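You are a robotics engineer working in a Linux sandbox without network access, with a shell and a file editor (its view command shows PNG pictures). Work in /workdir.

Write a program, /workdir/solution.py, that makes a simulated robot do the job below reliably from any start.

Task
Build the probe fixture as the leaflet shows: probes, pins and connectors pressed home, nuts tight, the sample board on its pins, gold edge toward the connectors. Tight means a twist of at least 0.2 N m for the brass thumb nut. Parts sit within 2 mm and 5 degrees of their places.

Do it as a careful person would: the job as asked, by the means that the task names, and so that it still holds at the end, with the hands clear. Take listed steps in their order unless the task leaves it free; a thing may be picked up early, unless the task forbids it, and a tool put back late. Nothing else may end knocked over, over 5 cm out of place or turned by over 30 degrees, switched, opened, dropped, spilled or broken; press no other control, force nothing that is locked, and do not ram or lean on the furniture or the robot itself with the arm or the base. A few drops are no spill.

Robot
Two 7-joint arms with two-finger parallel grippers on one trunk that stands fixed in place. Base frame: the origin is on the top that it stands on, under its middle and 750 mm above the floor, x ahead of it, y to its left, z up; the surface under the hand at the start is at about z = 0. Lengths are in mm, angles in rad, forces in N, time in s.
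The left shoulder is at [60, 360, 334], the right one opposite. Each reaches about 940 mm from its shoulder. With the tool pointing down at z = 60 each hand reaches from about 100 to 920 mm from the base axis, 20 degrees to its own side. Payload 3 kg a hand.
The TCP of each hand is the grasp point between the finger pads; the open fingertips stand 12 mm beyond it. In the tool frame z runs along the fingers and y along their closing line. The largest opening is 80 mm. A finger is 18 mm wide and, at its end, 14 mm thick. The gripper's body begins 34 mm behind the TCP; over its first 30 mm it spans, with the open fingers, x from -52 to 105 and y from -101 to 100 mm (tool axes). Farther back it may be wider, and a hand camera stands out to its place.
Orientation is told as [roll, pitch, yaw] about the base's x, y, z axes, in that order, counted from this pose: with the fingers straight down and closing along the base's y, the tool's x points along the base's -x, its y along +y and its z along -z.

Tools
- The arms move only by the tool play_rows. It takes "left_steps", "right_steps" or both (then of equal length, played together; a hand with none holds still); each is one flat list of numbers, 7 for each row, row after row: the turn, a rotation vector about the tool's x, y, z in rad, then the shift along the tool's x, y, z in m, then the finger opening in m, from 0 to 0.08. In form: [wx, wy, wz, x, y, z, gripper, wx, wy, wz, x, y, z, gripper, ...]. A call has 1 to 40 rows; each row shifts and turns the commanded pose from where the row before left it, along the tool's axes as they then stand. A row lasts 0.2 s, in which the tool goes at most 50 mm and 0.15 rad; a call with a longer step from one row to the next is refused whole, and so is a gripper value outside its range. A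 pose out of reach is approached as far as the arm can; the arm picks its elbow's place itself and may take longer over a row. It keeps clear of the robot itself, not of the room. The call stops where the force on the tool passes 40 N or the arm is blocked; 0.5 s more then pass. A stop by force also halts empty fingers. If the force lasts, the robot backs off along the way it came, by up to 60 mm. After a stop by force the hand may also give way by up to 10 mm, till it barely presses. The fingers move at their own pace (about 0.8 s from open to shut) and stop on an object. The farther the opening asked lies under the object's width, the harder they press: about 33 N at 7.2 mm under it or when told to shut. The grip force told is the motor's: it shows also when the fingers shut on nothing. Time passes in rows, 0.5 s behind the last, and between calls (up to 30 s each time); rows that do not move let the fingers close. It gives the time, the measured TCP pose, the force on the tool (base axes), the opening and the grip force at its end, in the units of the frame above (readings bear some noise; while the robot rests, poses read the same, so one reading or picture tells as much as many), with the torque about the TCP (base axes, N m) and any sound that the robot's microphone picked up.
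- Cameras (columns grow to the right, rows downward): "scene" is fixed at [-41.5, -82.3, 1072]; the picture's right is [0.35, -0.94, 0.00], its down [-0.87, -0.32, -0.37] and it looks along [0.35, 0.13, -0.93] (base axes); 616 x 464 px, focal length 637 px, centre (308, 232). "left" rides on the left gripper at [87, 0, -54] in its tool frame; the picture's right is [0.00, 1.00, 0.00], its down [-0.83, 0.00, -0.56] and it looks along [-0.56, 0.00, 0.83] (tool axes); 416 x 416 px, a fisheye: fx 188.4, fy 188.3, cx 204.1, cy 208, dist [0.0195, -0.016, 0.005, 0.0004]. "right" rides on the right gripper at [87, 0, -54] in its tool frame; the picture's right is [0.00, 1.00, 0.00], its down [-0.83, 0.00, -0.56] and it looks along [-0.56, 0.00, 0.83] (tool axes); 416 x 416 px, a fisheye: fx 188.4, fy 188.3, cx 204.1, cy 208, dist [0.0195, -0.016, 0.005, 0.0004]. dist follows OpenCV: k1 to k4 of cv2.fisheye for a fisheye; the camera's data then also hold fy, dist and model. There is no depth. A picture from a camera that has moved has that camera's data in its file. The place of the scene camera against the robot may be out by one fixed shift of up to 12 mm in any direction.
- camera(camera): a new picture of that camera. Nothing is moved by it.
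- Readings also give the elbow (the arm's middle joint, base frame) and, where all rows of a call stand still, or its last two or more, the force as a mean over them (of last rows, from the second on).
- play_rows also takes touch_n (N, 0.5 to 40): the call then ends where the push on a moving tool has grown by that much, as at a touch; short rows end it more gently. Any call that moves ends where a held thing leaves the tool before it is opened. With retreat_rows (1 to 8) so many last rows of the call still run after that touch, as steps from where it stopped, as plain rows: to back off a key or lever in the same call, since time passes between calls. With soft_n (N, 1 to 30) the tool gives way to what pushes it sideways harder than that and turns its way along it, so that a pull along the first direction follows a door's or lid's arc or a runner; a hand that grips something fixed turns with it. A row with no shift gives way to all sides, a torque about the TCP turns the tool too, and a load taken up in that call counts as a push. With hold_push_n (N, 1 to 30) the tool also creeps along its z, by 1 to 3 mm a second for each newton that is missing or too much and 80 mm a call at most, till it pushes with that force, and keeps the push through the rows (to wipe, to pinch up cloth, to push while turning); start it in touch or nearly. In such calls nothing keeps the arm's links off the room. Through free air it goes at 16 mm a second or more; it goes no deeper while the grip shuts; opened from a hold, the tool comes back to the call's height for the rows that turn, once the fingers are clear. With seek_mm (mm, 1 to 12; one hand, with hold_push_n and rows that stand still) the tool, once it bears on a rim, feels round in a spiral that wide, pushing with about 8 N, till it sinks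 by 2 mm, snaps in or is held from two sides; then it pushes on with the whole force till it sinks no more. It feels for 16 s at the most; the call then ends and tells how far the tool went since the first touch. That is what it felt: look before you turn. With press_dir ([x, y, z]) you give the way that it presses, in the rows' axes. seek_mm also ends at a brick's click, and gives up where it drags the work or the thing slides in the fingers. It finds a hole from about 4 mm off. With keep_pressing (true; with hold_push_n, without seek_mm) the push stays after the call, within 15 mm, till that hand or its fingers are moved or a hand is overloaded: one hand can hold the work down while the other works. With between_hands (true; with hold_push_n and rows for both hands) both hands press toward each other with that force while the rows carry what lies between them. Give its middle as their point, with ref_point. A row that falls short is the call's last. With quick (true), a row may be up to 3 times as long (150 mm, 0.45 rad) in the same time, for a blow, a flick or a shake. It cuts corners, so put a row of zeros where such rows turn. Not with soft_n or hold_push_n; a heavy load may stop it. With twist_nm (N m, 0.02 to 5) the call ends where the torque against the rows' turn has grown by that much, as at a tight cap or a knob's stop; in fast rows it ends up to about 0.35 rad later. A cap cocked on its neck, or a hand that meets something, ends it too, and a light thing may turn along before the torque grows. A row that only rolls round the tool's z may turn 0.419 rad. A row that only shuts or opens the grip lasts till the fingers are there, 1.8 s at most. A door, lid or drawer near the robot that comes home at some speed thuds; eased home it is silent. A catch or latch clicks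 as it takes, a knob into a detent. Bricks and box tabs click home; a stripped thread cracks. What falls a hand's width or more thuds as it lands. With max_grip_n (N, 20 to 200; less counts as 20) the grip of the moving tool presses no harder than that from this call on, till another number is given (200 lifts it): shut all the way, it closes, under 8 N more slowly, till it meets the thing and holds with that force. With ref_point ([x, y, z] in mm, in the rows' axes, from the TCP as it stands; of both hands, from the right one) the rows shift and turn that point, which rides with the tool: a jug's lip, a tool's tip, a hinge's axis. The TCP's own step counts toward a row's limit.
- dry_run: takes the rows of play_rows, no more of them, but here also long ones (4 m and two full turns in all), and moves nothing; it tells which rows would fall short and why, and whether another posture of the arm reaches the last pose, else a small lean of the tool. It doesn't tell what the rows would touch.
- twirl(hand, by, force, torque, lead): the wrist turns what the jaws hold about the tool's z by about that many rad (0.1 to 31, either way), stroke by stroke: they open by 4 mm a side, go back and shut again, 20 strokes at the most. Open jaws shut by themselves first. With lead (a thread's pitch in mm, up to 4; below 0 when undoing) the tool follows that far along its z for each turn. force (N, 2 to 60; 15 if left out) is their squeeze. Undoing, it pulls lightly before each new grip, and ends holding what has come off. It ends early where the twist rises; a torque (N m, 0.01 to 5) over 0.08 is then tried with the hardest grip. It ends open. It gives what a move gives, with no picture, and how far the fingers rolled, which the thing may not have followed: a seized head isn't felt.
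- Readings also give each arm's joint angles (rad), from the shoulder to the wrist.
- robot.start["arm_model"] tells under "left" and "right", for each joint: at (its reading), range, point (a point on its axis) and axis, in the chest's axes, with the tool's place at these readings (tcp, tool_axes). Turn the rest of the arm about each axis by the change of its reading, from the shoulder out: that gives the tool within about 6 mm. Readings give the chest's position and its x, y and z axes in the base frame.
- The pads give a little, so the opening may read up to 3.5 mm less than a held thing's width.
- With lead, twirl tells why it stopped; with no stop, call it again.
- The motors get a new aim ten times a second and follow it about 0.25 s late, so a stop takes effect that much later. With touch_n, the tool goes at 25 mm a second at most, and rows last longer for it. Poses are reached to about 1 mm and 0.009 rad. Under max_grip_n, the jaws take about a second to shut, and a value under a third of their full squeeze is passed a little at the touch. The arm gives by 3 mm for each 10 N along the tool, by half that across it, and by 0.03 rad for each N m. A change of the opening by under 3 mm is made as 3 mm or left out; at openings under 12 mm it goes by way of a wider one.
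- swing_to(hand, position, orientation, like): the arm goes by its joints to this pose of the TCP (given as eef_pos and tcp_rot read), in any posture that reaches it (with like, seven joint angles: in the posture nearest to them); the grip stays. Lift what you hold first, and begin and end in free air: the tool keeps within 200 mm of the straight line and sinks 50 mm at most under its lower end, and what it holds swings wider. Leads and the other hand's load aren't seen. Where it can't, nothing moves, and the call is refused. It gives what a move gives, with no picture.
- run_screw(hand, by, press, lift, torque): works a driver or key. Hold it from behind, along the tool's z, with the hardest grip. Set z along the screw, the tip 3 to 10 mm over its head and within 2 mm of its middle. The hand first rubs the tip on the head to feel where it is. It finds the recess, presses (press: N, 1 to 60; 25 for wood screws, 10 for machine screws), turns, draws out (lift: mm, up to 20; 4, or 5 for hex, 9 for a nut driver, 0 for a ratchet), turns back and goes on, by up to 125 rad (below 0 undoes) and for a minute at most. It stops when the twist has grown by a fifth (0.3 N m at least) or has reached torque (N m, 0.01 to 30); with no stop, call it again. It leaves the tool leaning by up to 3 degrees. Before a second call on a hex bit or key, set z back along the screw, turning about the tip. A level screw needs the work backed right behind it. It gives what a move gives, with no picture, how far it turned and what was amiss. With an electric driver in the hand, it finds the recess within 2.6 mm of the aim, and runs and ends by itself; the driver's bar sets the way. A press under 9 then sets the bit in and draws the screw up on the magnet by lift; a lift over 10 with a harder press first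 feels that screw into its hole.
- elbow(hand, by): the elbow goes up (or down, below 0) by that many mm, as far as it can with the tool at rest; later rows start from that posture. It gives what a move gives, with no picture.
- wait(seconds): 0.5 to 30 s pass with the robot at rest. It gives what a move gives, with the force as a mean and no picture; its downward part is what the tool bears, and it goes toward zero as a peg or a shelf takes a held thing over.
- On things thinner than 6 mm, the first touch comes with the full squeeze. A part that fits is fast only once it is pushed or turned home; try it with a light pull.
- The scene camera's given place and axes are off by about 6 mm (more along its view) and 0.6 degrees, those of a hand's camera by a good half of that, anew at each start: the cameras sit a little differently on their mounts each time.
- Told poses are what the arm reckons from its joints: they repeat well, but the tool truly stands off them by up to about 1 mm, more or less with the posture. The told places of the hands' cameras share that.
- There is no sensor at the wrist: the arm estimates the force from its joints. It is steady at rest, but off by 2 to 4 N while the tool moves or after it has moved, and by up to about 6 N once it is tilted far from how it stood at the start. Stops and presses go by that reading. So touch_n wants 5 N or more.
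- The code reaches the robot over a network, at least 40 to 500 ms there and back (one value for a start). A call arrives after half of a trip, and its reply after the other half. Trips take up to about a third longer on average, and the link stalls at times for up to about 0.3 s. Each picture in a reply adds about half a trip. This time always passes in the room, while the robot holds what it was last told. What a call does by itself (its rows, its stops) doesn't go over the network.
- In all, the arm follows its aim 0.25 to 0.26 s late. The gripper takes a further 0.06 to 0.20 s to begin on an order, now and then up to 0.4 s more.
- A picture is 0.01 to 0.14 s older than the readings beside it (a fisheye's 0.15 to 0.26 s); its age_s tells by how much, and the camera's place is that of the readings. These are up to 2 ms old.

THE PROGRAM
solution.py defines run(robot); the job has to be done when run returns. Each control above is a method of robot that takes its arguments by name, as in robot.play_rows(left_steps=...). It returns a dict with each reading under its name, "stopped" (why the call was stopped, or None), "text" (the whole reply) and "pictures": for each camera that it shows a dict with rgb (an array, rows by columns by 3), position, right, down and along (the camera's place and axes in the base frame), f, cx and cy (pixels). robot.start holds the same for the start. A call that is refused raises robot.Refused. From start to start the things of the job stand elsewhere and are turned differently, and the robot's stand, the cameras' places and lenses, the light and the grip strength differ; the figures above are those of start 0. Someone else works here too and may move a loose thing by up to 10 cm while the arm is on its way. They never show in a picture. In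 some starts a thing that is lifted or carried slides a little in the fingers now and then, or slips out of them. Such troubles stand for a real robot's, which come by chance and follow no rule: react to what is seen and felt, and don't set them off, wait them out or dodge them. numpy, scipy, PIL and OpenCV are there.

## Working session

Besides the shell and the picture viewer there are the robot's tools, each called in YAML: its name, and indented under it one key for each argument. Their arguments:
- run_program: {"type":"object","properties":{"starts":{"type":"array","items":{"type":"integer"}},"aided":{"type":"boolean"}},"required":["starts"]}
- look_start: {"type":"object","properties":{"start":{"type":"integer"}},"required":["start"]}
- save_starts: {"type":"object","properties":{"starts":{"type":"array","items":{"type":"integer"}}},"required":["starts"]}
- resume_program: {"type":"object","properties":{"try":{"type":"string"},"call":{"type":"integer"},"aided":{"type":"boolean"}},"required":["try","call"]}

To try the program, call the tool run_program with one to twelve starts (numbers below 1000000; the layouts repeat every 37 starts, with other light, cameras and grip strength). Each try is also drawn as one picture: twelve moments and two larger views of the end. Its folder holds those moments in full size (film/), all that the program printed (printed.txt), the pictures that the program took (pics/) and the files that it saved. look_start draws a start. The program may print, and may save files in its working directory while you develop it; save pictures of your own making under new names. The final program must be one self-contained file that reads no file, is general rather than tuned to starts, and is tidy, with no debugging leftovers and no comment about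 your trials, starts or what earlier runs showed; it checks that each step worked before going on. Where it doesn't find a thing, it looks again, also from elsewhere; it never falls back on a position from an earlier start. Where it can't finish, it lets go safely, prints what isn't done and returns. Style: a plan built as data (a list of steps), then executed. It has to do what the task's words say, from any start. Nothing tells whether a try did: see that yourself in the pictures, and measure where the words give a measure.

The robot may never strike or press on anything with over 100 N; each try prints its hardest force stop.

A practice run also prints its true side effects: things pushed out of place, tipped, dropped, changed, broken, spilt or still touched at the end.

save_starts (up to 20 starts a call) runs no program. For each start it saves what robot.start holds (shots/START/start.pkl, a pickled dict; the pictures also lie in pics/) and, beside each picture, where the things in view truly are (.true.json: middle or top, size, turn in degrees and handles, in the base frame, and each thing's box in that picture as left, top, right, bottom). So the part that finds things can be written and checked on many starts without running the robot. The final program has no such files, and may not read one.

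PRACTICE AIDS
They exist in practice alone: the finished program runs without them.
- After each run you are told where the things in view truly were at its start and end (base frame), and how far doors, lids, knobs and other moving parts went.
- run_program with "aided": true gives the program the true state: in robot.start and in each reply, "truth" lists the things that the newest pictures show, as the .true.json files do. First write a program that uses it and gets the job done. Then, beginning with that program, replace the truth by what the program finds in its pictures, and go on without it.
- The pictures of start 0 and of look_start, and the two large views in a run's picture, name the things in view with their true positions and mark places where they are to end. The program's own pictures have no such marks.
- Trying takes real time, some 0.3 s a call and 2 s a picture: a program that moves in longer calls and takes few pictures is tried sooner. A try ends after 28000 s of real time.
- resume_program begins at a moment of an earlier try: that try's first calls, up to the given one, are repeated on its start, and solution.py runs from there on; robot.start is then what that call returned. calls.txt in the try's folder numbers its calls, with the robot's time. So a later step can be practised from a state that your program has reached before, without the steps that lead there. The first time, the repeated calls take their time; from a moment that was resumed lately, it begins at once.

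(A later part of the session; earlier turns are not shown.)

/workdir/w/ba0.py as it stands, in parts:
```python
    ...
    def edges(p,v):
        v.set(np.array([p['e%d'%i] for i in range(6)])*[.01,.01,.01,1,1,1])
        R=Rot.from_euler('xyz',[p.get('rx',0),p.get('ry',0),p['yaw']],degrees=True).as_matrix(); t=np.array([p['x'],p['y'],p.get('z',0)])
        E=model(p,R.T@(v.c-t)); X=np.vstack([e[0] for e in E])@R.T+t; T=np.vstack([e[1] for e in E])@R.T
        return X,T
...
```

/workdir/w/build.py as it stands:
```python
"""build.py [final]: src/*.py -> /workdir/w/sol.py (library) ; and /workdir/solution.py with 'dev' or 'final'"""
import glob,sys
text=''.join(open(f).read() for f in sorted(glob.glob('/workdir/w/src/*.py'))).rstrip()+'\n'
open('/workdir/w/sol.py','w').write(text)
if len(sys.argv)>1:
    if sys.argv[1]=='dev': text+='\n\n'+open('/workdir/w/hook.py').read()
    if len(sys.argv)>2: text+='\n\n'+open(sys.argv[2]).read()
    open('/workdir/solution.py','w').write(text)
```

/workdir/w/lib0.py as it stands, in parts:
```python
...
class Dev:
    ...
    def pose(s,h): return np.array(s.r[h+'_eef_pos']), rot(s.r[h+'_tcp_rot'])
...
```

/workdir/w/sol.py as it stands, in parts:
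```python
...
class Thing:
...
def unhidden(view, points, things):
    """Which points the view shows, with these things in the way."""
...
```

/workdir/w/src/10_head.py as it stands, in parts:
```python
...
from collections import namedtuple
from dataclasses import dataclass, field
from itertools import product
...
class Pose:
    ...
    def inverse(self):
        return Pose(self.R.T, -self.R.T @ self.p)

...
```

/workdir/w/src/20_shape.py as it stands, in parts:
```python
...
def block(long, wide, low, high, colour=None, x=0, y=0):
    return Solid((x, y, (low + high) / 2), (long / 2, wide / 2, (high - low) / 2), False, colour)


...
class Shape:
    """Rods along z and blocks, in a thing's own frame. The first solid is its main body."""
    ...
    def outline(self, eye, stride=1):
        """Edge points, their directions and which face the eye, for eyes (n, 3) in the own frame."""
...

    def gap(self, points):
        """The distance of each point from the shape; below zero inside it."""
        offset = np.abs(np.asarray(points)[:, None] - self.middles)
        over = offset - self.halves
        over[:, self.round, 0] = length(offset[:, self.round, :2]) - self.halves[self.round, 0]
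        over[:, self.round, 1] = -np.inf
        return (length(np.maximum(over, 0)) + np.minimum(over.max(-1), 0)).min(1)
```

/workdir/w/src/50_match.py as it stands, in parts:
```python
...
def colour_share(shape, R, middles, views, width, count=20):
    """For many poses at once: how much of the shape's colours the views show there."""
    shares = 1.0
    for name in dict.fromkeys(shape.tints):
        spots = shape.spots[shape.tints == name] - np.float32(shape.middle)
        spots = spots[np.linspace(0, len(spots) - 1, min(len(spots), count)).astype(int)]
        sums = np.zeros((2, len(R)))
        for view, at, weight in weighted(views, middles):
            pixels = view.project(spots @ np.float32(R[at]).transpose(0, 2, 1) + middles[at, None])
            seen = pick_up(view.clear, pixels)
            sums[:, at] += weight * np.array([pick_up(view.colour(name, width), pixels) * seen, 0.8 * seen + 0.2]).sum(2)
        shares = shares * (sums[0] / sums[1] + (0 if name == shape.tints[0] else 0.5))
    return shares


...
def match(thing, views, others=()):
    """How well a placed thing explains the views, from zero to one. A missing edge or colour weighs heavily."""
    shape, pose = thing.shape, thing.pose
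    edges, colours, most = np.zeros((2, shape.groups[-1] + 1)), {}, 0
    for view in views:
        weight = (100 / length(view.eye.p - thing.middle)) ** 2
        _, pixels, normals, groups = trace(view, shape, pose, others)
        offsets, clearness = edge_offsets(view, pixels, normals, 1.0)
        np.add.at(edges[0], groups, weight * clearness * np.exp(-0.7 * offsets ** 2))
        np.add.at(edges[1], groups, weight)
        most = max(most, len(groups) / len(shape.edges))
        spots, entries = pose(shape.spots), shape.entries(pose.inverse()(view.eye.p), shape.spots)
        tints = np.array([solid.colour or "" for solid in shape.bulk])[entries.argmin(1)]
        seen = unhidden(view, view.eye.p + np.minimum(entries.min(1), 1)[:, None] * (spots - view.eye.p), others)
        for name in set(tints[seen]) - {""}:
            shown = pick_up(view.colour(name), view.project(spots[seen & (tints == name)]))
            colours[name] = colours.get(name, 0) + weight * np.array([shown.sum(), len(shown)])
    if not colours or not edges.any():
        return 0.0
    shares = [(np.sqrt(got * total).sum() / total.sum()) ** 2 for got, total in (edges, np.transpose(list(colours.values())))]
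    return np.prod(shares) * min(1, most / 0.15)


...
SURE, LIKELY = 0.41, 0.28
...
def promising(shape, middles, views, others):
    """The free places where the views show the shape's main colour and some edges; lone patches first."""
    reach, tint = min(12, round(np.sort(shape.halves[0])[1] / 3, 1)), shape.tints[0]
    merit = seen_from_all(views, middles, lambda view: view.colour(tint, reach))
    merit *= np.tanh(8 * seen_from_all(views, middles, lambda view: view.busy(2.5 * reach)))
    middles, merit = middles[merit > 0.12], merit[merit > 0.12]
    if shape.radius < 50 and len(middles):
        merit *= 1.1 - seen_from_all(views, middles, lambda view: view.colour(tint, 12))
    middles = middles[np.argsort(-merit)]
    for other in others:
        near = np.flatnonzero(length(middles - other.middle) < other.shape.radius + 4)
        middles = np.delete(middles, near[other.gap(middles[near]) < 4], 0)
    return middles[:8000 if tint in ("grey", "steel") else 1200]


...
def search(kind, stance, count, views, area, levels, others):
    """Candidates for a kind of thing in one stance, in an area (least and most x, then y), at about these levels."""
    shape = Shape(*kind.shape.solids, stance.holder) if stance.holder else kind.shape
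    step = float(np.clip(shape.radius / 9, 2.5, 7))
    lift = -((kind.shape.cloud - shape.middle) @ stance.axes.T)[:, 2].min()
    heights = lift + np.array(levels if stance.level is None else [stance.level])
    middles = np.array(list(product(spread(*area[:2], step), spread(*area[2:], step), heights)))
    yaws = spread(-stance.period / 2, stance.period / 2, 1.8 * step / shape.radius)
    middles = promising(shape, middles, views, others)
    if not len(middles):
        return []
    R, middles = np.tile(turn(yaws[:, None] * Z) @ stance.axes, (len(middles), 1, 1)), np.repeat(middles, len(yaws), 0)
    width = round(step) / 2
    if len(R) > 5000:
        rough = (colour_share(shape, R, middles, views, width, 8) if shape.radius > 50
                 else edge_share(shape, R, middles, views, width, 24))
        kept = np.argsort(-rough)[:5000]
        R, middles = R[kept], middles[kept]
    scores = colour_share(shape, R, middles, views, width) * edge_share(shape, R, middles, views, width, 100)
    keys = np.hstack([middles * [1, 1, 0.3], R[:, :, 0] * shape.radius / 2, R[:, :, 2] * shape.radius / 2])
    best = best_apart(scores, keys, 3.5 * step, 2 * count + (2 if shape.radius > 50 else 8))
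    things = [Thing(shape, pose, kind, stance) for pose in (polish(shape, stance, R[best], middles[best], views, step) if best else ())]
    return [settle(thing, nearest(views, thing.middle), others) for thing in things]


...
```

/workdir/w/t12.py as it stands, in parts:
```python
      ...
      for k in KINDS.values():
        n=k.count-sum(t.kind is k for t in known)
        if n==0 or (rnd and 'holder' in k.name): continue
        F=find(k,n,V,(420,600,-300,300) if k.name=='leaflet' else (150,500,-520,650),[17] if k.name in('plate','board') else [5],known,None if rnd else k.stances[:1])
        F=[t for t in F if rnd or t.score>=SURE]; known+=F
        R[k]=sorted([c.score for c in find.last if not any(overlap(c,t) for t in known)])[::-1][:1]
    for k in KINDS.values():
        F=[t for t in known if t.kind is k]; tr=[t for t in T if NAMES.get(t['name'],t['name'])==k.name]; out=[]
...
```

View /workdir/w/m.png

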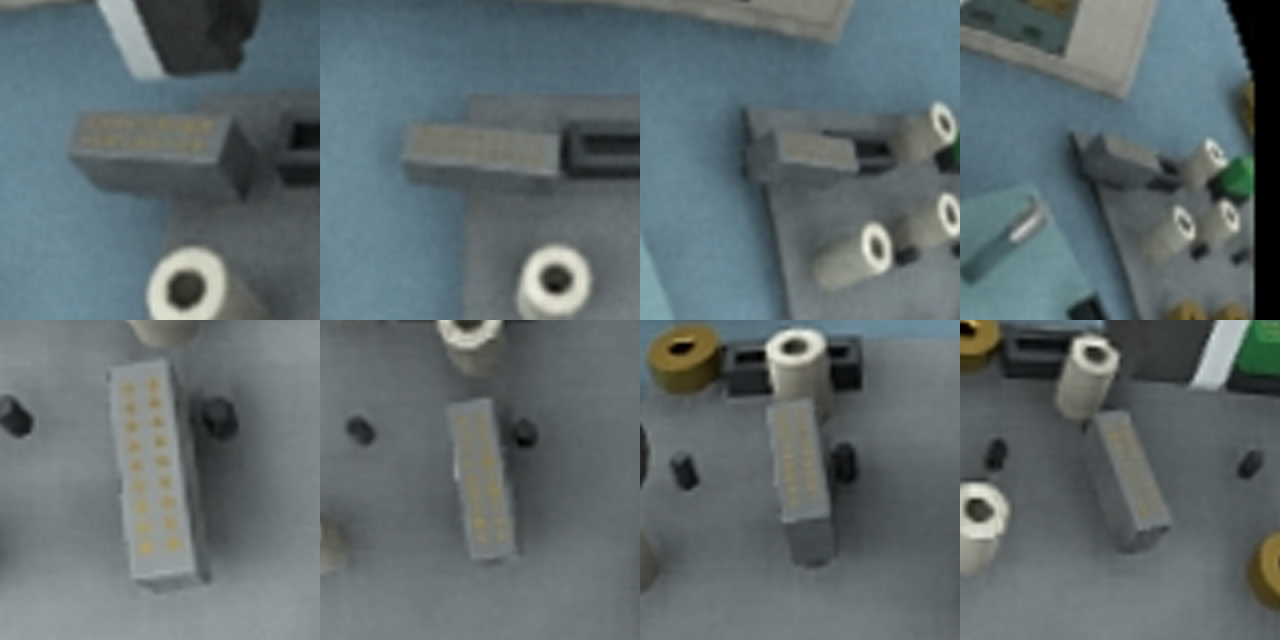

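```bash
cd /workdir/w && python3 - <<'E'
f='/workdir/w/src/20_shape.py'; s=open(f).read()
s=s.replace('''    def gap(self, points):''','''    def tints_seen(self, eye):
        """For each coloured spot: the colour that the eye meets on the way to it, and where."""
        entries = self.entries(eye, self.spots)
        fronts = eye + np.minimum(entries.min(1), 1)[:, None] * (self.spots - eye)
        return np.array([solid.colour or "" for solid in self.bulk])[entries.argmin(1)], fronts

    def from_above(self, axes):
        """A copy without the edges and spots that mostly lie hidden when it rests with these axes."""
        eyes = self.middle + np.array([[110 * np.cos(a), 110 * np.sin(a), 200] for a in np.arange(12) * np.pi / 6]) @ axes
        points, _, facing = self.outline(eyes)
        shown = np.array([(self.entries(eye, row, -0.4) >= 1).all(1) for eye, row in zip(eyes, points)])
        spots = np.mean([self.tints_seen(eye)[0] == self.tints for eye in eyes], 0) > 0.45
        seen = copy(self)
        seen.edges = self.edges[(shown & facing).sum(0) > 0.6 * facing.sum(0)]
        seen.spots, seen.tints = self.spots[spots], self.tints[spots]
        return seen

    def gap(self, points):''')
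open(f,'w').write(s)
f='/workdir/w/src/10_head.py'; s=open(f).read()
s=s.replace('from dataclasses','from copy import copy\nfrom dataclasses')
open(f,'w').write(s)
f='/workdir/w/src/50_match.py'; s=open(f).read()
a=s.index('        spots, entries = pose'); b=s.index('        for name in set(tints[seen])')
s=s[:a]+'''        tints, fronts = shape.tints_seen(pose.inverse()(view.eye.p))
        spots, seen = pose(shape.spots), unhidden(view, pose(fronts), others)
'''+s[b:]
s=s.replace('''    shape = Shape(*kind.shape.solids, stance.holder) if stance.holder else kind.shape
''','''    whole = Shape(*kind.shape.solids, stance.holder) if stance.holder else kind.shape
    shape = whole.from_above(stance.axes)
''')
s=s.replace('things = [Thing(shape, pose, kind, stance)','things = [Thing(whole, pose, kind, stance)')
s=s.replace('(2 if shape.radius > 50 else 8)','(2 if shape.radius > 50 else 12)')
s=s.replace('''        shares = shares * (sums[0] / sums[1] + (0 if name == shape.tints[0] else 0.5))''','''        shares = shares * (sums[0] / sums[1] + (0 if name == shape.solids[0].colour else 0.7))''')
s=s.replace("round(np.sort(shape.halves[0])[1] / 3, 1)), shape.tints[0]","round(np.sort(shape.halves[0])[1] / 3, 1)), shape.solids[0].colour")
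open(f,'w').write(s)
f='/workdir/w/src/30_models.py'; s=open(f).read()
s=s.replace('PIN = ','LEAFLET_STAND = Shape(block(420, 305, -140, 0, "paper", y=152.5), step=50)\nPIN = ')
open(f,'w').write(s)
f='/workdir/w/t12.py'; s=open(f).read()
s=s.replace("F=[t for t in F if rnd or t.score>=SURE]; known+=F","""F=[t for t in F if rnd or t.score>=SURE]; known+=F
        for t in F:
            if k.name=='leaflet': t.shape=LEAFLET_STAND""")
s=s.replace("(150,500,-520,650),","(80,520,-520,650) if not (rnd and k.shape.radius<50) else (80,520,pc-250,pc+250),").replace("        n=k.count-","        pc=np.mean([t.pose.p[1] for t in known if 'probe' in t.kind.name] or [0])-25; n=k.count-")
open(f,'w').write(s)
E
python3 build.py; export OMP_NUM_THREADS=1 OPENBLAS_NUM_THREADS=1; python3 t12.py 1 2 3 6 8 9 > o1.txt 2>&1 & python3 t12.py 12 17 20 24 26 28 > o2.txt 2>&1; wait; cat o1.txt o2.txt
```

```text
1 25s base 53 /|leaf 70 /|plat 54 /|boar 59 /|red  54 54 53 /|blue 56 54 49 /|pin 50 49 /17|nut 74 73 72 69 /16|spac 59 54 53 46 /11|gree 54 /9|grey 58 /21|hol44  /38|hol34 48 /27
2 64s base 54 /|leaf 48 /29|plat 60 /|boar 60 /|red  55 53 52 /|blue 57 56 51 /|pin 53 50 /17|nut 77 77 74 73 /15|spac 49 47 45 38 /21|gree 59 /16|grey 35<[ 1.9 -1.  -0.4] t104/90> /27|hol44 67 /32|hol34  /29
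3 35s base 57 /|leaf 62 /28|plat 51 /|boar 46 /|red  55 53 53 /|blue 58 56 53 /|pin 52 52 /20|nut 75 75 72 72 /15|spac 53 47 40 37 /22|gree 61 /15|grey 55 /23|hol44 47 /23|hol34  /21
6 30s base 63 /|leaf 55 /24|plat 62 /|boar 52 /|red  54 52 52 /|blue 56 53 45 /|pin 52 51 /18|nut 74 74 71 71 /23|spac 56 49 48 65 /15|gree 59 /6|grey 53 /23|hol44  /36|hol34 53 /23
8 26s base 54 /|leaf 44 /27|plat 59 /|boar 56 /|red  56 55 51 /|blue 55 55 52 /|pin 56 54 /18|nut 75 73 72 69 /27|spac 62 61 60 56 /13|gree 56 /10|grey 60 /26|hol44  /38|hol34 58 /26
9 42s base 53 /|leaf 42 /18|plat 68 /|boar 58 /|red  54 51 51 /|blue 58 55 49 /|pin 56 52 /16|nut 77 76 72 68 /21|spac 53 52 49 65 /10|gree 51<?(450.1,-202.6,14.7) tilt 91 yaw 32> /4|grey 52 /28|hol44 61 /44|hol34 63 /25
12 29s base 61 /|leaf 39 /|plat 64 /|boar 51 /|red  53 51 50 /|blue 51 51 47 /|pin 52 48 /17|nut 72 69 68 66 /20|spac 58 48 45 59 /13|gree 57 /17|grey 57 /24|hol44  /25|hol34  /23
17 35s base 50 /|leaf 55 /|plat 55 /|boar 52 /|red  53 52 51 /|blue 57 56 50 /|pin 56 54 /16|nut 71 71 69 67 /16|spac 56 52 57 29<[-6.   0.6  2.1] t28/0> /20|gree 64 /|grey 57 /20|hol44 59 /42|hol34 63 /34
20 41s base 55 /|leaf 58 /|plat 59 /|boar 54 /|red  53 52 49 /|blue 55 54 49 /|pin 52 51 /22|nut 74 73 73 72 /16|spac 54 47 44 47<[-3.7  0.6  4.6] t93/90> /12|gree 51<?(432.5,-172.0,14.3) tilt 89 yaw 54> /|grey 45 /24|hol44 54 /43|hol34 57 /27
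24 40s base 57 /|leaf 52 /|plat 62 /|boar 50 /|red  54 52 51 /|blue 55 51 47 /|pin 57 55 /20|nut 68 68 64 42<?(455.4,-213.5,12.9) tilt 49 yaw 4> /30|spac 48 44 44 37 /21|gree 42 /5|grey 61 /17|hol44  /39|hol34 57 /24
26 29s base 65 /|leaf 50 /|plat 60 /|boar 51 /|red  58 55 53 /|blue 55 55 52 /|pin 58 55 /17|nut 76 74 73 72 /26|spac 60 52 51 48 /22|gree 60 /20|grey 51 /18|hol44 55 /23|hol34  /26
28 33s base 61 /|leaf 72 /|plat 66 /|boar 56 /|red  54 53 51 /|blue 53 51 44 /|pin 56 52 /21|nut 75 68 67 67 /16|spac 56 49 43 36<[4.5 0.1 3.1] t23/0> /20|gree 60 /19|grey 49 /26|hol44  /30|hol34  /27
```

```bash
cd /workdir; ls; ls w w/src; cat w/build.py; cat w/src/10_head.py w/src/20_shape.py
```

```text
pics
runs
shots
solution.py
start0
w
w:
__pycache__
arm1.py
ba0.py
ba1.pkl
build.py
cal_013_start1.pkl
cal_013_start12.pkl
cal_013_start17.pkl
cal_013_start2.pkl
cal_013_start20.pkl
cal_013_start24.pkl
cal_013_start26.pkl
cal_013_start28.pkl
cal_013_start3.pkl
cal_013_start6.pkl
cal_013_start8.pkl
cal_013_start9.pkl
cam0.py
dv.py
found_013_start28.pkl
found_013_start9.pkl
lg.sh
lib0.py
m.png
m2.png
m3.png
mont.py
o1.txt
o2.txt
ov_board.pkl
ov_green.pkl
ov_grey.pkl
ov_nut.pkl
ov_pin.pkl
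ov_plate.pkl
ov_probe.pkl
ov_spacer.pkl
p0.pkl
sol.py
src
sv.py
t1.py
t10.py
t11.py
t12.py
t13.py
t14.py
t15.py
t16.py
t17.py
t18.py
t2.py
t3.py
t4.py
t5.py
t6.py
t7.py
t8.py
t9.py
tab.py
v.py

w/src:
10_head.py
20_shape.py
30_models.py
40_view.py
50_match.py
"""build.py [final]: src/*.py -> /workdir/w/sol.py (library) ; and /workdir/solution.py with 'dev' or 'final'"""
import glob,sys
text=''.join(open(f).read() for f in sorted(glob.glob('/workdir/w/src/*.py'))).rstrip()+'\n'
open('/workdir/w/sol.py','w').write(text)
if len(sys.argv)>1:
    if sys.argv[1]=='dev': text+='\n\n'+open('/workdir/w/hook.py').read()
    if len(sys.argv)>2: text+='\n\n'+open(sys.argv[2]).read()
    open('/workdir/solution.py','w').write(text)
"""Builds the probe fixture with two arms and their hand cameras.

Lengths are in mm and angles in rad. Things are modelled as a few rods and blocks, whose
edges and colours are matched to the pictures. PLAN, at the end, lists the steps of the job.
"""
from collections import namedtuple
from copy import copy
from dataclasses import dataclass, field
from itertools import product

import cv2
import numpy as np
from scipy.spatial.transform import Rotation

# ---------------------------------------------------------------- geometry

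X, Y, Z = np.eye(3)


def turn(vector):
    return Rotation.from_rotvec(vector).as_matrix()


def turn_of(matrix):
    return Rotation.from_matrix(matrix).as_rotvec()


def length(vector):
    return np.linalg.norm(vector, axis=-1)


def unit(vector):
    return vector / (length(vector)[..., None] + 1e-9)


def wrap(angle, period=2 * np.pi):
    return (angle + period / 2) % period - period / 2


def spread(low, high, step):
    """The middles of equal pieces of low..high, none longer than step."""
    count = max(1, int(np.ceil((high - low) / step)))
    return low + (np.arange(count) + 0.5) * (high - low) / count


class Pose:
    """A rigid placement: axes R (as columns) and origin p."""

    def __init__(self, R=np.eye(3), p=(0, 0, 0)):
        self.R, self.p = np.array(R, float), np.array(p, float)

    def __call__(self, points):
        return np.asarray(points) @ self.R.T + self.p

    def __matmul__(self, other):
        return Pose(self.R @ other.R, self(other.p))

    def __add__(self, shift):
        return Pose(self.R, self.p + shift)

    def inverse(self):
        return Pose(self.R.T, -self.R.T @ self.p)

    def turned(self, vector, pivot):
        R = turn(vector)
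        return Pose(R @ self.R, R @ (self.p - pivot) + pivot)

    @property
    def yaw(self):
        return np.arctan2(self.R[1, 0], self.R[0, 0])


def tool_axes(yaw, pitch=0.0, roll=0.0):
    return Rotation.from_euler("xyz", [roll, pitch, yaw]).as_matrix() @ np.diag([-1.0, 1, -1])


# ---------------------------------------------------------------- shapes

Solid = namedtuple("Solid", "middle half round colour")


def rod(radius, low, high, colour=None, x=0, y=0):
    return Solid((x, y, (low + high) / 2), (radius, radius, (high - low) / 2), True, colour)


def block(long, wide, low, high, colour=None, x=0, y=0):
    return Solid((x, y, (low + high) / 2), (long / 2, wide / 2, (high - low) / 2), False, colour)


def hole(radius, level, x=0, y=0):
    return rod(radius, level, level, None, x, y)


def edges_of(solid, step):
    """Rows of: place (3), direction (3), the two faces' normals (3, 3), radius, angle from the eye."""
    middle, half, none = np.array(solid.middle, float), np.array(solid.half, float), np.zeros(3)
    if solid.round:
        for side, angle in product((-1, 1) if half[2] else (1 if middle[2] else -1,), spread(0, 2 * np.pi, min(1.0, step / half[0]))):
            yield [*(middle + side * half[2] * Z), *none, *(side * Z), *none, half[0], angle]
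        for side, level in product((-1, 1) if half[2] else (), spread(-half[2], half[2], step)):
            yield [*(middle + level * Z), *Z, *Z, *-Z, half[0], side * np.pi / 2]
        return
    for (i, j, k), a, b in product(((0, 1, 2), (1, 2, 0), (2, 0, 1)), (-1, 1), (-1, 1)):
        along, first, second = np.eye(3)[i], a * np.eye(3)[j], b * np.eye(3)[k]
        for t in spread(-half[i], half[i], step * max(1, half[i] / 30)) if half[i] > 2 else ():
            yield [*(middle + t * along + (first + second) * half), *along, *first, *second, 0, 0]


def points_in(solid, step, reach=1.0):
    """A grid of points through the solid, out to the given share of its size."""
    lines = [np.linspace(-h, h, int(np.ceil(2 * h / step)) + 1) for h in np.array(solid.half) * reach]
    grid = np.array(list(product(*lines)))
    if solid.round:
        grid[:, :2] *= np.minimum(1, solid.half[0] * reach / (length(grid[:, :2]) + 1e-9))[:, None]
    return grid + solid.middle


class Shape:
    """Rods along z and blocks, in a thing's own frame. The first solid is its main body."""

    def __init__(self, *solids, step=3.0, middle=None):
        self.solids = solids
        self.bulk = [s for s in solids if s.half[2] > 0]
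        self.middles = np.array([s.middle for s in self.bulk], float)
        self.halves = np.array([s.half for s in self.bulk], float)
        self.round = np.array([s.round for s in self.bulk])
        self.middle = np.array(middle or solids[0].middle, float)
        self.radius = (length(self.middles - self.middle) + length(self.halves)).max()
        self.edges = np.array([row for s in solids for row in edges_of(s, step)], np.float32)
        alike = np.hstack([self.edges[:, 3:13], (self.edges[:, 13] * self.edges[:, 5])[:, None]])
        self.groups = np.concatenate([[0], np.cumsum(np.diff(alike, axis=0).any(1))])
        cloud = np.vstack([points_in(s, 5) for s in self.bulk])
        self.cloud = cloud[self.gap(cloud) > -0.5]
        spots = [(p, s.colour) for s in self.bulk if s.colour
                 for p in points_in(s, max(6, max(s.half) / 3), 0.7 if max(s.half) > 10 else 0.55)]
        self.spots = np.array([p for p, _ in spots], np.float32).reshape(-1, 3)
        self.tints = np.array([colour for _, colour in spots])

    def outline(self, eye, stride=1):
        """Edge points, their directions and which face the eye, for eyes (n, 3) in the own frame."""
        place, direction, first, second = (self.edges[::stride, i:i + 3] for i in (0, 3, 6, 9))
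        radius, angle = self.edges[::stride, 12:13], self.edges[::stride, 13]
        sight = eye[:, None] - place
        bearing = np.arctan2(sight[..., 1], sight[..., 0]) + angle
        cos, sin = np.cos(bearing), np.sin(bearing)
        outward, onward = np.stack([cos, sin, 0 * cos], -1), np.stack([-sin, cos, 0 * cos], -1)
        rim = ~direction.any(1)
        facing = ((sight * first).sum(-1) > 0) | ((sight * second).sum(-1) > 0) | (rim & (np.cos(angle) > 0))
        return place + radius * outward, direction + rim[:, None] * onward, facing

    def entries(self, eye, points, grow=0.0):
        """For each point and solid: at what share of the way from the eye the solid is entered."""
        start, way = eye - self.middles, (points - eye)[:, None] + 1e-7
        half = self.halves + grow
        ends = np.stack([(-half - start) / way, (half - start) / way])
        enter, leave = ends.min(0).max(-1), ends.max(0).min(-1)
        a, b = (way[..., :2] ** 2).sum(-1), (way * start)[..., :2].sum(-1)
        square = b * b - a * ((start[:, :2] ** 2).sum(-1) - half[:, 0] ** 2)
        root = np.sqrt(np.abs(square)) * np.sign(square)
        enter = np.where(self.round, np.maximum(enter, (-b - root) / a), enter)
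        leave = np.where(self.round, np.minimum(leave, (-b + root) / a), leave)
        return np.where((enter < leave) & (enter > 0), enter, np.inf)

    def tints_seen(self, eye):
        """For each coloured spot: the colour that the eye meets on the way to it, and where."""
        entries = self.entries(eye, self.spots)
        fronts = eye + np.minimum(entries.min(1), 1)[:, None] * (self.spots - eye)
        return np.array([solid.colour or "" for solid in self.bulk])[entries.argmin(1)], fronts

    def from_above(self, axes):
        """A copy without the edges and spots that mostly lie hidden when it rests with these axes."""
        eyes = self.middle + np.array([[110 * np.cos(a), 110 * np.sin(a), 200] for a in np.arange(12) * np.pi / 6]) @ axes
        points, _, facing = self.outline(eyes)
        shown = np.array([(self.entries(eye, row, -0.4) >= 1).all(1) for eye, row in zip(eyes, points)])
        spots = np.mean([self.tints_seen(eye)[0] == self.tints for eye in eyes], 0) > 0.45
        seen = copy(self)
        seen.edges = self.edges[(shown & facing).sum(0) > 0.6 * facing.sum(0)]
        seen.spots, seen.tints = self.spots[spots], self.tints[spots]
        return seen

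    def gap(self, points):
        """The distance of each point from the shape; below zero inside it."""
        offset = np.abs(np.asarray(points)[:, None] - self.middles)
        over = offset - self.halves
        over[:, self.round, 0] = length(offset[:, self.round, :2]) - self.halves[self.round, 0]
        over[:, self.round, 1] = -np.inf
        return (length(np.maximum(over, 0)) + np.minimum(over.max(-1), 0)).min(1)
```

```bash
cd /workdir; cat w/src/30_models.py w/src/40_view.py
```

```text
# ---------------------------------------------------------------- the things

# Colours against the gripper's white: log(R/G), log(B/G), leeway in both, least and most brightness.
COLOURS = {
    "red": (0.88, -0.07, 0.5, 0.3, 0.2, 2), "blue": (-0.37, 0.48, 0.3, 0.22, 0.2, 2),
    "green": (-0.65, -0.42, 0.45, 0.27, 0.2, 2), "brass": (0.18, -0.6, 0.17, 0.3, 0.2, 2),
    "yellow": (0.12, -0.42, 0.14, 0.2, 0.4, 2), "cyan": (-0.19, 0.03, 0.1, 0.06, 0.55, 2),
    "white": (0.03, -0.06, 0.09, 0.08, 0.65, 2), "grey": (-0.02, 0.0, 0.11, 0.12, 0.3, 0.95),
    "steel": (-0.04, 0.01, 0.13, 0.1, 0.25, 2), "black": (0, 0, 0.4, 0.4, 0.01, 0.47),
    "paper": (0.03, -0.04, 0.11, 0.09, 0.4, 2), "cloth": (0.15, -0.85, 0.15, 0.25, 0.3, 2),
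}
FAINT_EDGE = 0.025

BASE_TOP, SOCKET_TOP, STUD_TOP = 35, 46, 79
SOCKETS = {"red": [(-28, 3), (28, 3), (28, 37)], "blue": [(0, 3), (-28, 37), (0, 37)]}
BUSHINGS = [(-56, 20), (56, 20)]
STUDS = [(-86, -18), (86, 58), (86, -18), (-86, 58)]

BASE = Shape(
    block(227, 168, 0, BASE_TOP, "cyan"),
    *[solid for colour, places in SOCKETS.items() for x, y in places
      for solid in (rod(5, BASE_TOP, SOCKET_TOP, colour, x, y), hole(2, SOCKET_TOP, x, y))],
    *[solid for x, y in BUSHINGS for solid in (rod(7, BASE_TOP, SOCKET_TOP, None, x, y), hole(3.7, SOCKET_TOP, x, y))],
    *[rod(3.9, BASE_TOP, STUD_TOP, None, x, y) for x, y in STUDS],
    block(40, 10, BASE_TOP, SOCKET_TOP, "black", -45, -66), block(30, 10, BASE_TOP, SOCKET_TOP, "black", 45, -66), step=4)


PLATE = Shape(
    block(204, 104, 0, 5, "yellow"), *[block(42.6, 9, 5, 18, "black", y=side * 45) for side in (-1, 1)],
    *[hole(4.1, 5, x, y - 20) for x, y in STUDS], *[hole(6.3, 5, x, y - 20) for x, y in BUSHINGS],
    *[hole(2.3, 5, x, y - 20) for places in SOCKETS.values() for x, y in places], step=4)
BOARD = Shape(
    block(136, 55.6, 0, 2.2, "green"), block(26.4, 27.8, 2.2, 18.3, "black", y=4),
    block(102.6, 6.8, 1.8, 2.7, "yellow", y=-24.4), block(18.5, 12.6, 2.2, 11.5, "white", 34, 15),
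    *[hole(2.5, 2.2, x, y - 20) for x, y in BUSHINGS], step=4)
LEAFLET = Shape(block(420, 305, -2, 0, "paper", y=152.5), step=3, middle=(0, 30, -1))
LEAFLET_STAND = Shape(block(420, 305, -140, 0, "paper", y=152.5), step=50)
PIN = Shape(rod(5.8, 10, 47, "steel"), rod(3.5, 0, 10), rod(2.2, 47, 56))
SPACER = Shape(rod(8.8, 0, 29, "white"), hole(4.1, 29), hole(4.1, 0))
NUT = Shape(rod(12.4, 4, 15.4, "brass"), rod(7.5, 0, 4, "brass"), hole(4.2, 15.4), hole(4.2, 0))


def probe(colour):
    return Shape(rod(5.4, 10, 24, colour), rod(1.5, 0, 10), rod(1.4, 24, 45))


def connector(long, colour):
    return Shape(block(long - 0.4, 12.7, 8.5, 28, colour), block(long - 7.5, 6, 0, 8.5, "black"))


# A way to rest: its axes, the turn about the vertical after which it looks the same (0: any), how
# far it may lean, and, if it stands in a holder of the tray, that holder and the level of its foot.
Stance = namedtuple("Stance", "axes period lean holder level", defaults=(1.0, None, None))


def tipped(*degrees, axis=Y):
    return [Stance(turn(axis * np.radians(angle)), 2 * np.pi) for angle in degrees]


@dataclass(eq=False)
class Kind:
    name: str
    shape: Shape
    count: int
    stances: list


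def probe_kind(colour):
    return Kind(f"{colour} probe", probe(colour), 3,
                [Stance(np.eye(3), 0, 0, rod(5.8, -1, 10, "black"), 9), *tipped(90, 45, 135)])


def holder_kind(long):
    shape = Shape(block(long + 1.4, 14.3, 0, 14, "black"), block(long - 6.5, 7, 13.9, 14.1))
    return Kind(f"holder {long}", shape, 1, [Stance(np.eye(3), np.pi, 0, None, 7)])


def connector_kind(colour, long):
    return Kind(f"{colour} connector", connector(long, colour), 1,
                [Stance(np.eye(3), np.pi, 0, block(long + 1.4, 14.3, -3.8, 10.3, "black"), 11), Stance(np.eye(3), np.pi, 0.2),
                 *tipped(90, 45, axis=X), *tipped(90, 180, 45), *tipped(135, axis=X)])


KINDS = {kind.name: kind for kind in (
    Kind("base", BASE, 1, [Stance(np.eye(3), 2 * np.pi, 0, None, 0)]),
    Kind("leaflet", LEAFLET, 1, [Stance(turn(-Z * np.pi / 2) @ turn(X * np.pi / 3), 1.2, 0, None, 4)]),
    Kind("plate", PLATE, 1, [Stance(np.eye(3), np.pi)]),
    Kind("board", BOARD, 1, [Stance(np.eye(3), 2 * np.pi)]),
    probe_kind("red"), probe_kind("blue"),
    Kind("pin", PIN, 2, [Stance(np.eye(3), 0, 0, rod(8, -0.5, 10.3, "black"), 9), *tipped(90, 45, 135)]),
    Kind("nut", NUT, 4, [Stance(np.eye(3), 0, 0.3), *tipped(90, 40, 135, 180)]),
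    Kind("spacer", SPACER, 4, [Stance(np.eye(3), 0, 0.1), Stance(turn(Y * np.pi / 2), np.pi), *tipped(35)]),
    connector_kind("green", 34), connector_kind("grey", 44), holder_kind(44), holder_kind(34),
)}

MOUNT = Pose(Rotation.from_euler("zy", [np.pi / 2, -0.5968]).as_matrix(), (86.55, 0, -53.35))
PADS = Shape(*[block(17.8, 9, -6.3, 8.6, "black", y=side * 44.5) for side in (-1, 1)], step=2)


# ---------------------------------------------------------------- pictures

def pick_up(image, pixels):
    """The image's values at fractional pixel places; zero outside it."""
    flat = np.float32(pixels).reshape(-1, 2)
    padded = np.vstack([flat, np.zeros((1024 - len(flat) % 1024, 2), np.float32)]).reshape(-1, 1024, 2)
    values = cv2.remap(image, padded, None, cv2.INTER_LINEAR)
    return values.reshape(-1, *image.shape[2:])[:len(flat)].reshape(pixels.shape[:-1] + image.shape[2:])


def blur(image, width):
    return cv2.GaussianBlur(image, (0, 0), width) if width else image


def eye_of(picture):
    axes = np.array([picture["right"], picture["down"], picture["along"]]).T
    return Pose(Rotation.from_matrix(axes).as_matrix(), picture["position"])


class View:
    """One picture of a hand's fisheye camera, with the place that it was taken from."""

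    def __init__(self, picture, eye, white=(190, 190, 190)):
        self.eye, self.rgb, self.white = eye, np.float32(picture["rgb"]), np.float32(white)
        self.focal = np.float32([picture["f"], picture["fy"]])
        self.centre = np.float32([picture["cx"], picture["cy"]])
        self.dist = [float(k) for k in picture["dist"]]
        height, width = self.rgb.shape[:2]
        self.pixels = np.float32(np.dstack(np.meshgrid(np.arange(width), np.arange(height))))
        self.clear = np.float32(length(self.pixels - self.centre) < 0.485 * width)
        self.maps = {}

    def project(self, points):
        q = (np.float32(points) - np.float32(self.eye.p)) @ np.float32(self.eye.R)
        across = np.hypot(q[..., 0], q[..., 1]) + 1e-6
        angle = np.arctan2(across, q[..., 2])
        square, (k1, k2, k3, k4) = angle * angle, self.dist
        bent = angle * (1 + square * (k1 + square * (k2 + square * (k3 + square * k4))))
        return q[..., :2] * (bent / across)[..., None] * self.focal + self.centre

    def rays(self, pixels):
        flat = (pixels - self.centre) / self.focal
        angle = bent = length(flat)[..., None]
        for _ in range(3):
            angle = bent / (1 + sum(k * angle ** (2 * i + 2) for i, k in enumerate(self.dist)))
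        return np.concatenate([unit(flat) * np.sin(angle), np.cos(angle)], -1) @ self.eye.R.T

    def cover(self, shape, pose, grow=1.5):
        """Leaves out the part of the picture that this shape hides."""
        coarse = self.pixels[1::3, 1::3]
        inward = pose.inverse()
        far = inward(self.eye.p + 1000 * self.rays(coarse.reshape(-1, 2)))
        free = np.isinf(shape.entries(inward(self.eye.p), far, grow)).all(1).reshape(coarse.shape[:2])
        self.clear *= cv2.resize(np.float32(free), self.clear.shape[::-1]) > 0.7

    def sees(self, points):
        return pick_up(self.clear, self.project(points)) > 0.99

    def lines(self, width):
        """The direction of the local edge, as a doubled angle; of length one on a clear edge."""
        if "lines" not in self.maps:
            log = np.log(self.rgb + 10)
            gx, gy = (cv2.Scharr(log, -1, *d, scale=1 / 32) for d in ((1, 0), (0, 1)))
            xx, yy, xy = (gx * gx).mean(-1), (gy * gy).mean(-1), (gx * gy).mean(-1)
            self.maps["lines"] = np.dstack([xx - yy, 2 * xy]) / (xx + yy + FAINT_EDGE ** 2)[..., None]
        if ("lines", width) not in self.maps:
            self.maps["lines", width] = blur(self.maps["lines"], width)
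        return self.maps["lines", width]

    def busy(self, width):
        """How rich in edges each pixel's surroundings are."""
        if ("busy", width) not in self.maps:
            self.maps["busy", width] = blur(length(self.lines(1.0)), width)
        return self.maps["busy", width]

    def colour(self, name, width=0):
        """How well each pixel has the named colour, from zero to one."""
        if name not in self.maps:
            red, blue, red_leeway, blue_leeway, least, most = COLOURS[name]
            log = np.log((self.rgb + 10) / (self.white + 10))
            off = (((log[..., 0] - log[..., 1] - red) / red_leeway) ** 2
                   + ((log[..., 2] - log[..., 1] - blue) / blue_leeway) ** 2)
            light = np.exp(log.max(-1))
            self.maps[name] = 1 / (1 + off ** 3 + (least / light) ** 10 + (light / most) ** 10)
        if (name, width) not in self.maps:
            self.maps[name, width] = blur(self.maps[name], width)
        return self.maps[name, width]


@dataclass(eq=False)
class Thing:
    shape: Shape
    pose: Pose
    kind: Kind = None
    stance: Stance = None
    score: float = 1.0

    @property
    def middle(self):
        return self.pose(self.shape.middle)

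    def gap(self, points):
        return self.shape.gap(self.pose.inverse()(points))


def unhidden(view, points, things):
    """Which points the view shows, with these things in the way."""
    seen = view.sees(points)
    ways = unit(points - view.eye.p)
    for thing in things:
        near = seen & (length(np.cross(ways, thing.middle - view.eye.p)) < thing.shape.radius)
        if near.any():
            inward = thing.pose.inverse()
            seen[near] = (thing.shape.entries(inward(view.eye.p), inward(points[near]), -0.4) >= 1).all(1)
    return seen


def trace(view, shape, pose, others=()):
    """The visible edge points of a placed shape, their pixels, the normals there and their edges' numbers."""
    points, directions, facing = shape.outline(pose.inverse()(view.eye.p)[None])
    points, directions = pose(points[facing]), directions[facing] @ pose.R.T
    pixels = view.project(points)
    along = view.project(points + directions) - pixels
    scale = view.focal[0] / length(points - view.eye.p)
    keep = unhidden(view, points, [Thing(shape, pose), *others]) & (length(along) > 0.25 * scale)
    return points[keep], pixels[keep], unit(along[keep])[:, ::-1] * [-1, 1], shape.groups[facing[0]][keep]


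def edge_offsets(view, pixels, normals, window):
    """How far along each normal the picture's edge lies, and how clear it is there."""
    places = np.arange(-int(5 * window) - 2, int(5 * window) + 3) / 2
    profile = pick_up(view.rgb, pixels[:, None] + places[:, None] * normals[:, None])
    change = profile[:, 2:] - profile[:, :-2]
    slope = length(change)
    clearness = np.tanh(slope / (length(profile[:, 1:-1]) + 20) / (2 * FAINT_EDGE))
    left, middle, right = slope[:, :-2], slope[:, 1:-1], slope[:, 2:]
    merit = ((middle >= left) & (middle > right)) * (clearness * slope ** 0.3)[:, 1:-1]
    best = np.argmax(merit * np.exp(-0.5 * (places[2:-2] / window) ** 2), 1)
    at = np.arange(len(best)), best
    nudge = 0.25 * (right - left)[at] / (2 * middle - left - right + 1e-6)[at]
    offsets = places[2:-2][best] + np.clip(nudge, -0.5, 0.5)
    lines = pick_up(view.lines(0), pixels + offsets[:, None] * normals)
    return offsets, np.clip(agreement(lines, normals), 0, 1) * (merit[at] > 0)


def agreement(lines, normals):
    nx, ny = normals[..., 0], normals[..., 1]
    return lines[..., 0] * (nx * nx - ny * ny) + lines[..., 1] * 2 * nx * ny


def fit(shape, pose, views, doubt, others=(), axes=np.eye(3), pivot=None, windows=(2.5, 1.8, 1.2, 0.9, 0.9)):
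    """Moves a pose till the shape's edges lie on those of the views.

    doubt tells how far it may be off: three turns about the pivot and three shifts, in the given axes.
    """
    pivot = pose(shape.middle) if pivot is None else pivot
    doubt, moved = np.array(doubt, float), np.zeros(6)
    for window in windows:
        normal, target = np.eye(6), -moved
        for view in views:
            points, pixels, normals, _ = trace(view, shape, pose, others)
            if len(points) < 4:
                continue
            offsets, clearness = edge_offsets(view, pixels, normals, window)
            pull = ((view.project(points[:, None] + np.eye(3) / 2) - pixels[:, None]) * normals[:, None]).sum(-1) * 2
            slopes = np.hstack([np.cross(points - pivot, pull) @ axes, pull @ axes]) * doubt
            weights = clearness / (1 + (offsets / (0.6 * window)) ** 2) / window ** 2
            normal = normal + slopes.T @ (slopes * weights[:, None])
            target = target + slopes.T @ (offsets * weights)
        step = np.linalg.solve(normal, target)
        moved += step
        vector, shift = (step * doubt).reshape(2, 3) @ axes.T
        pose, pivot = pose.turned(vector, pivot) + shift, pivot + shift
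    return pose
```

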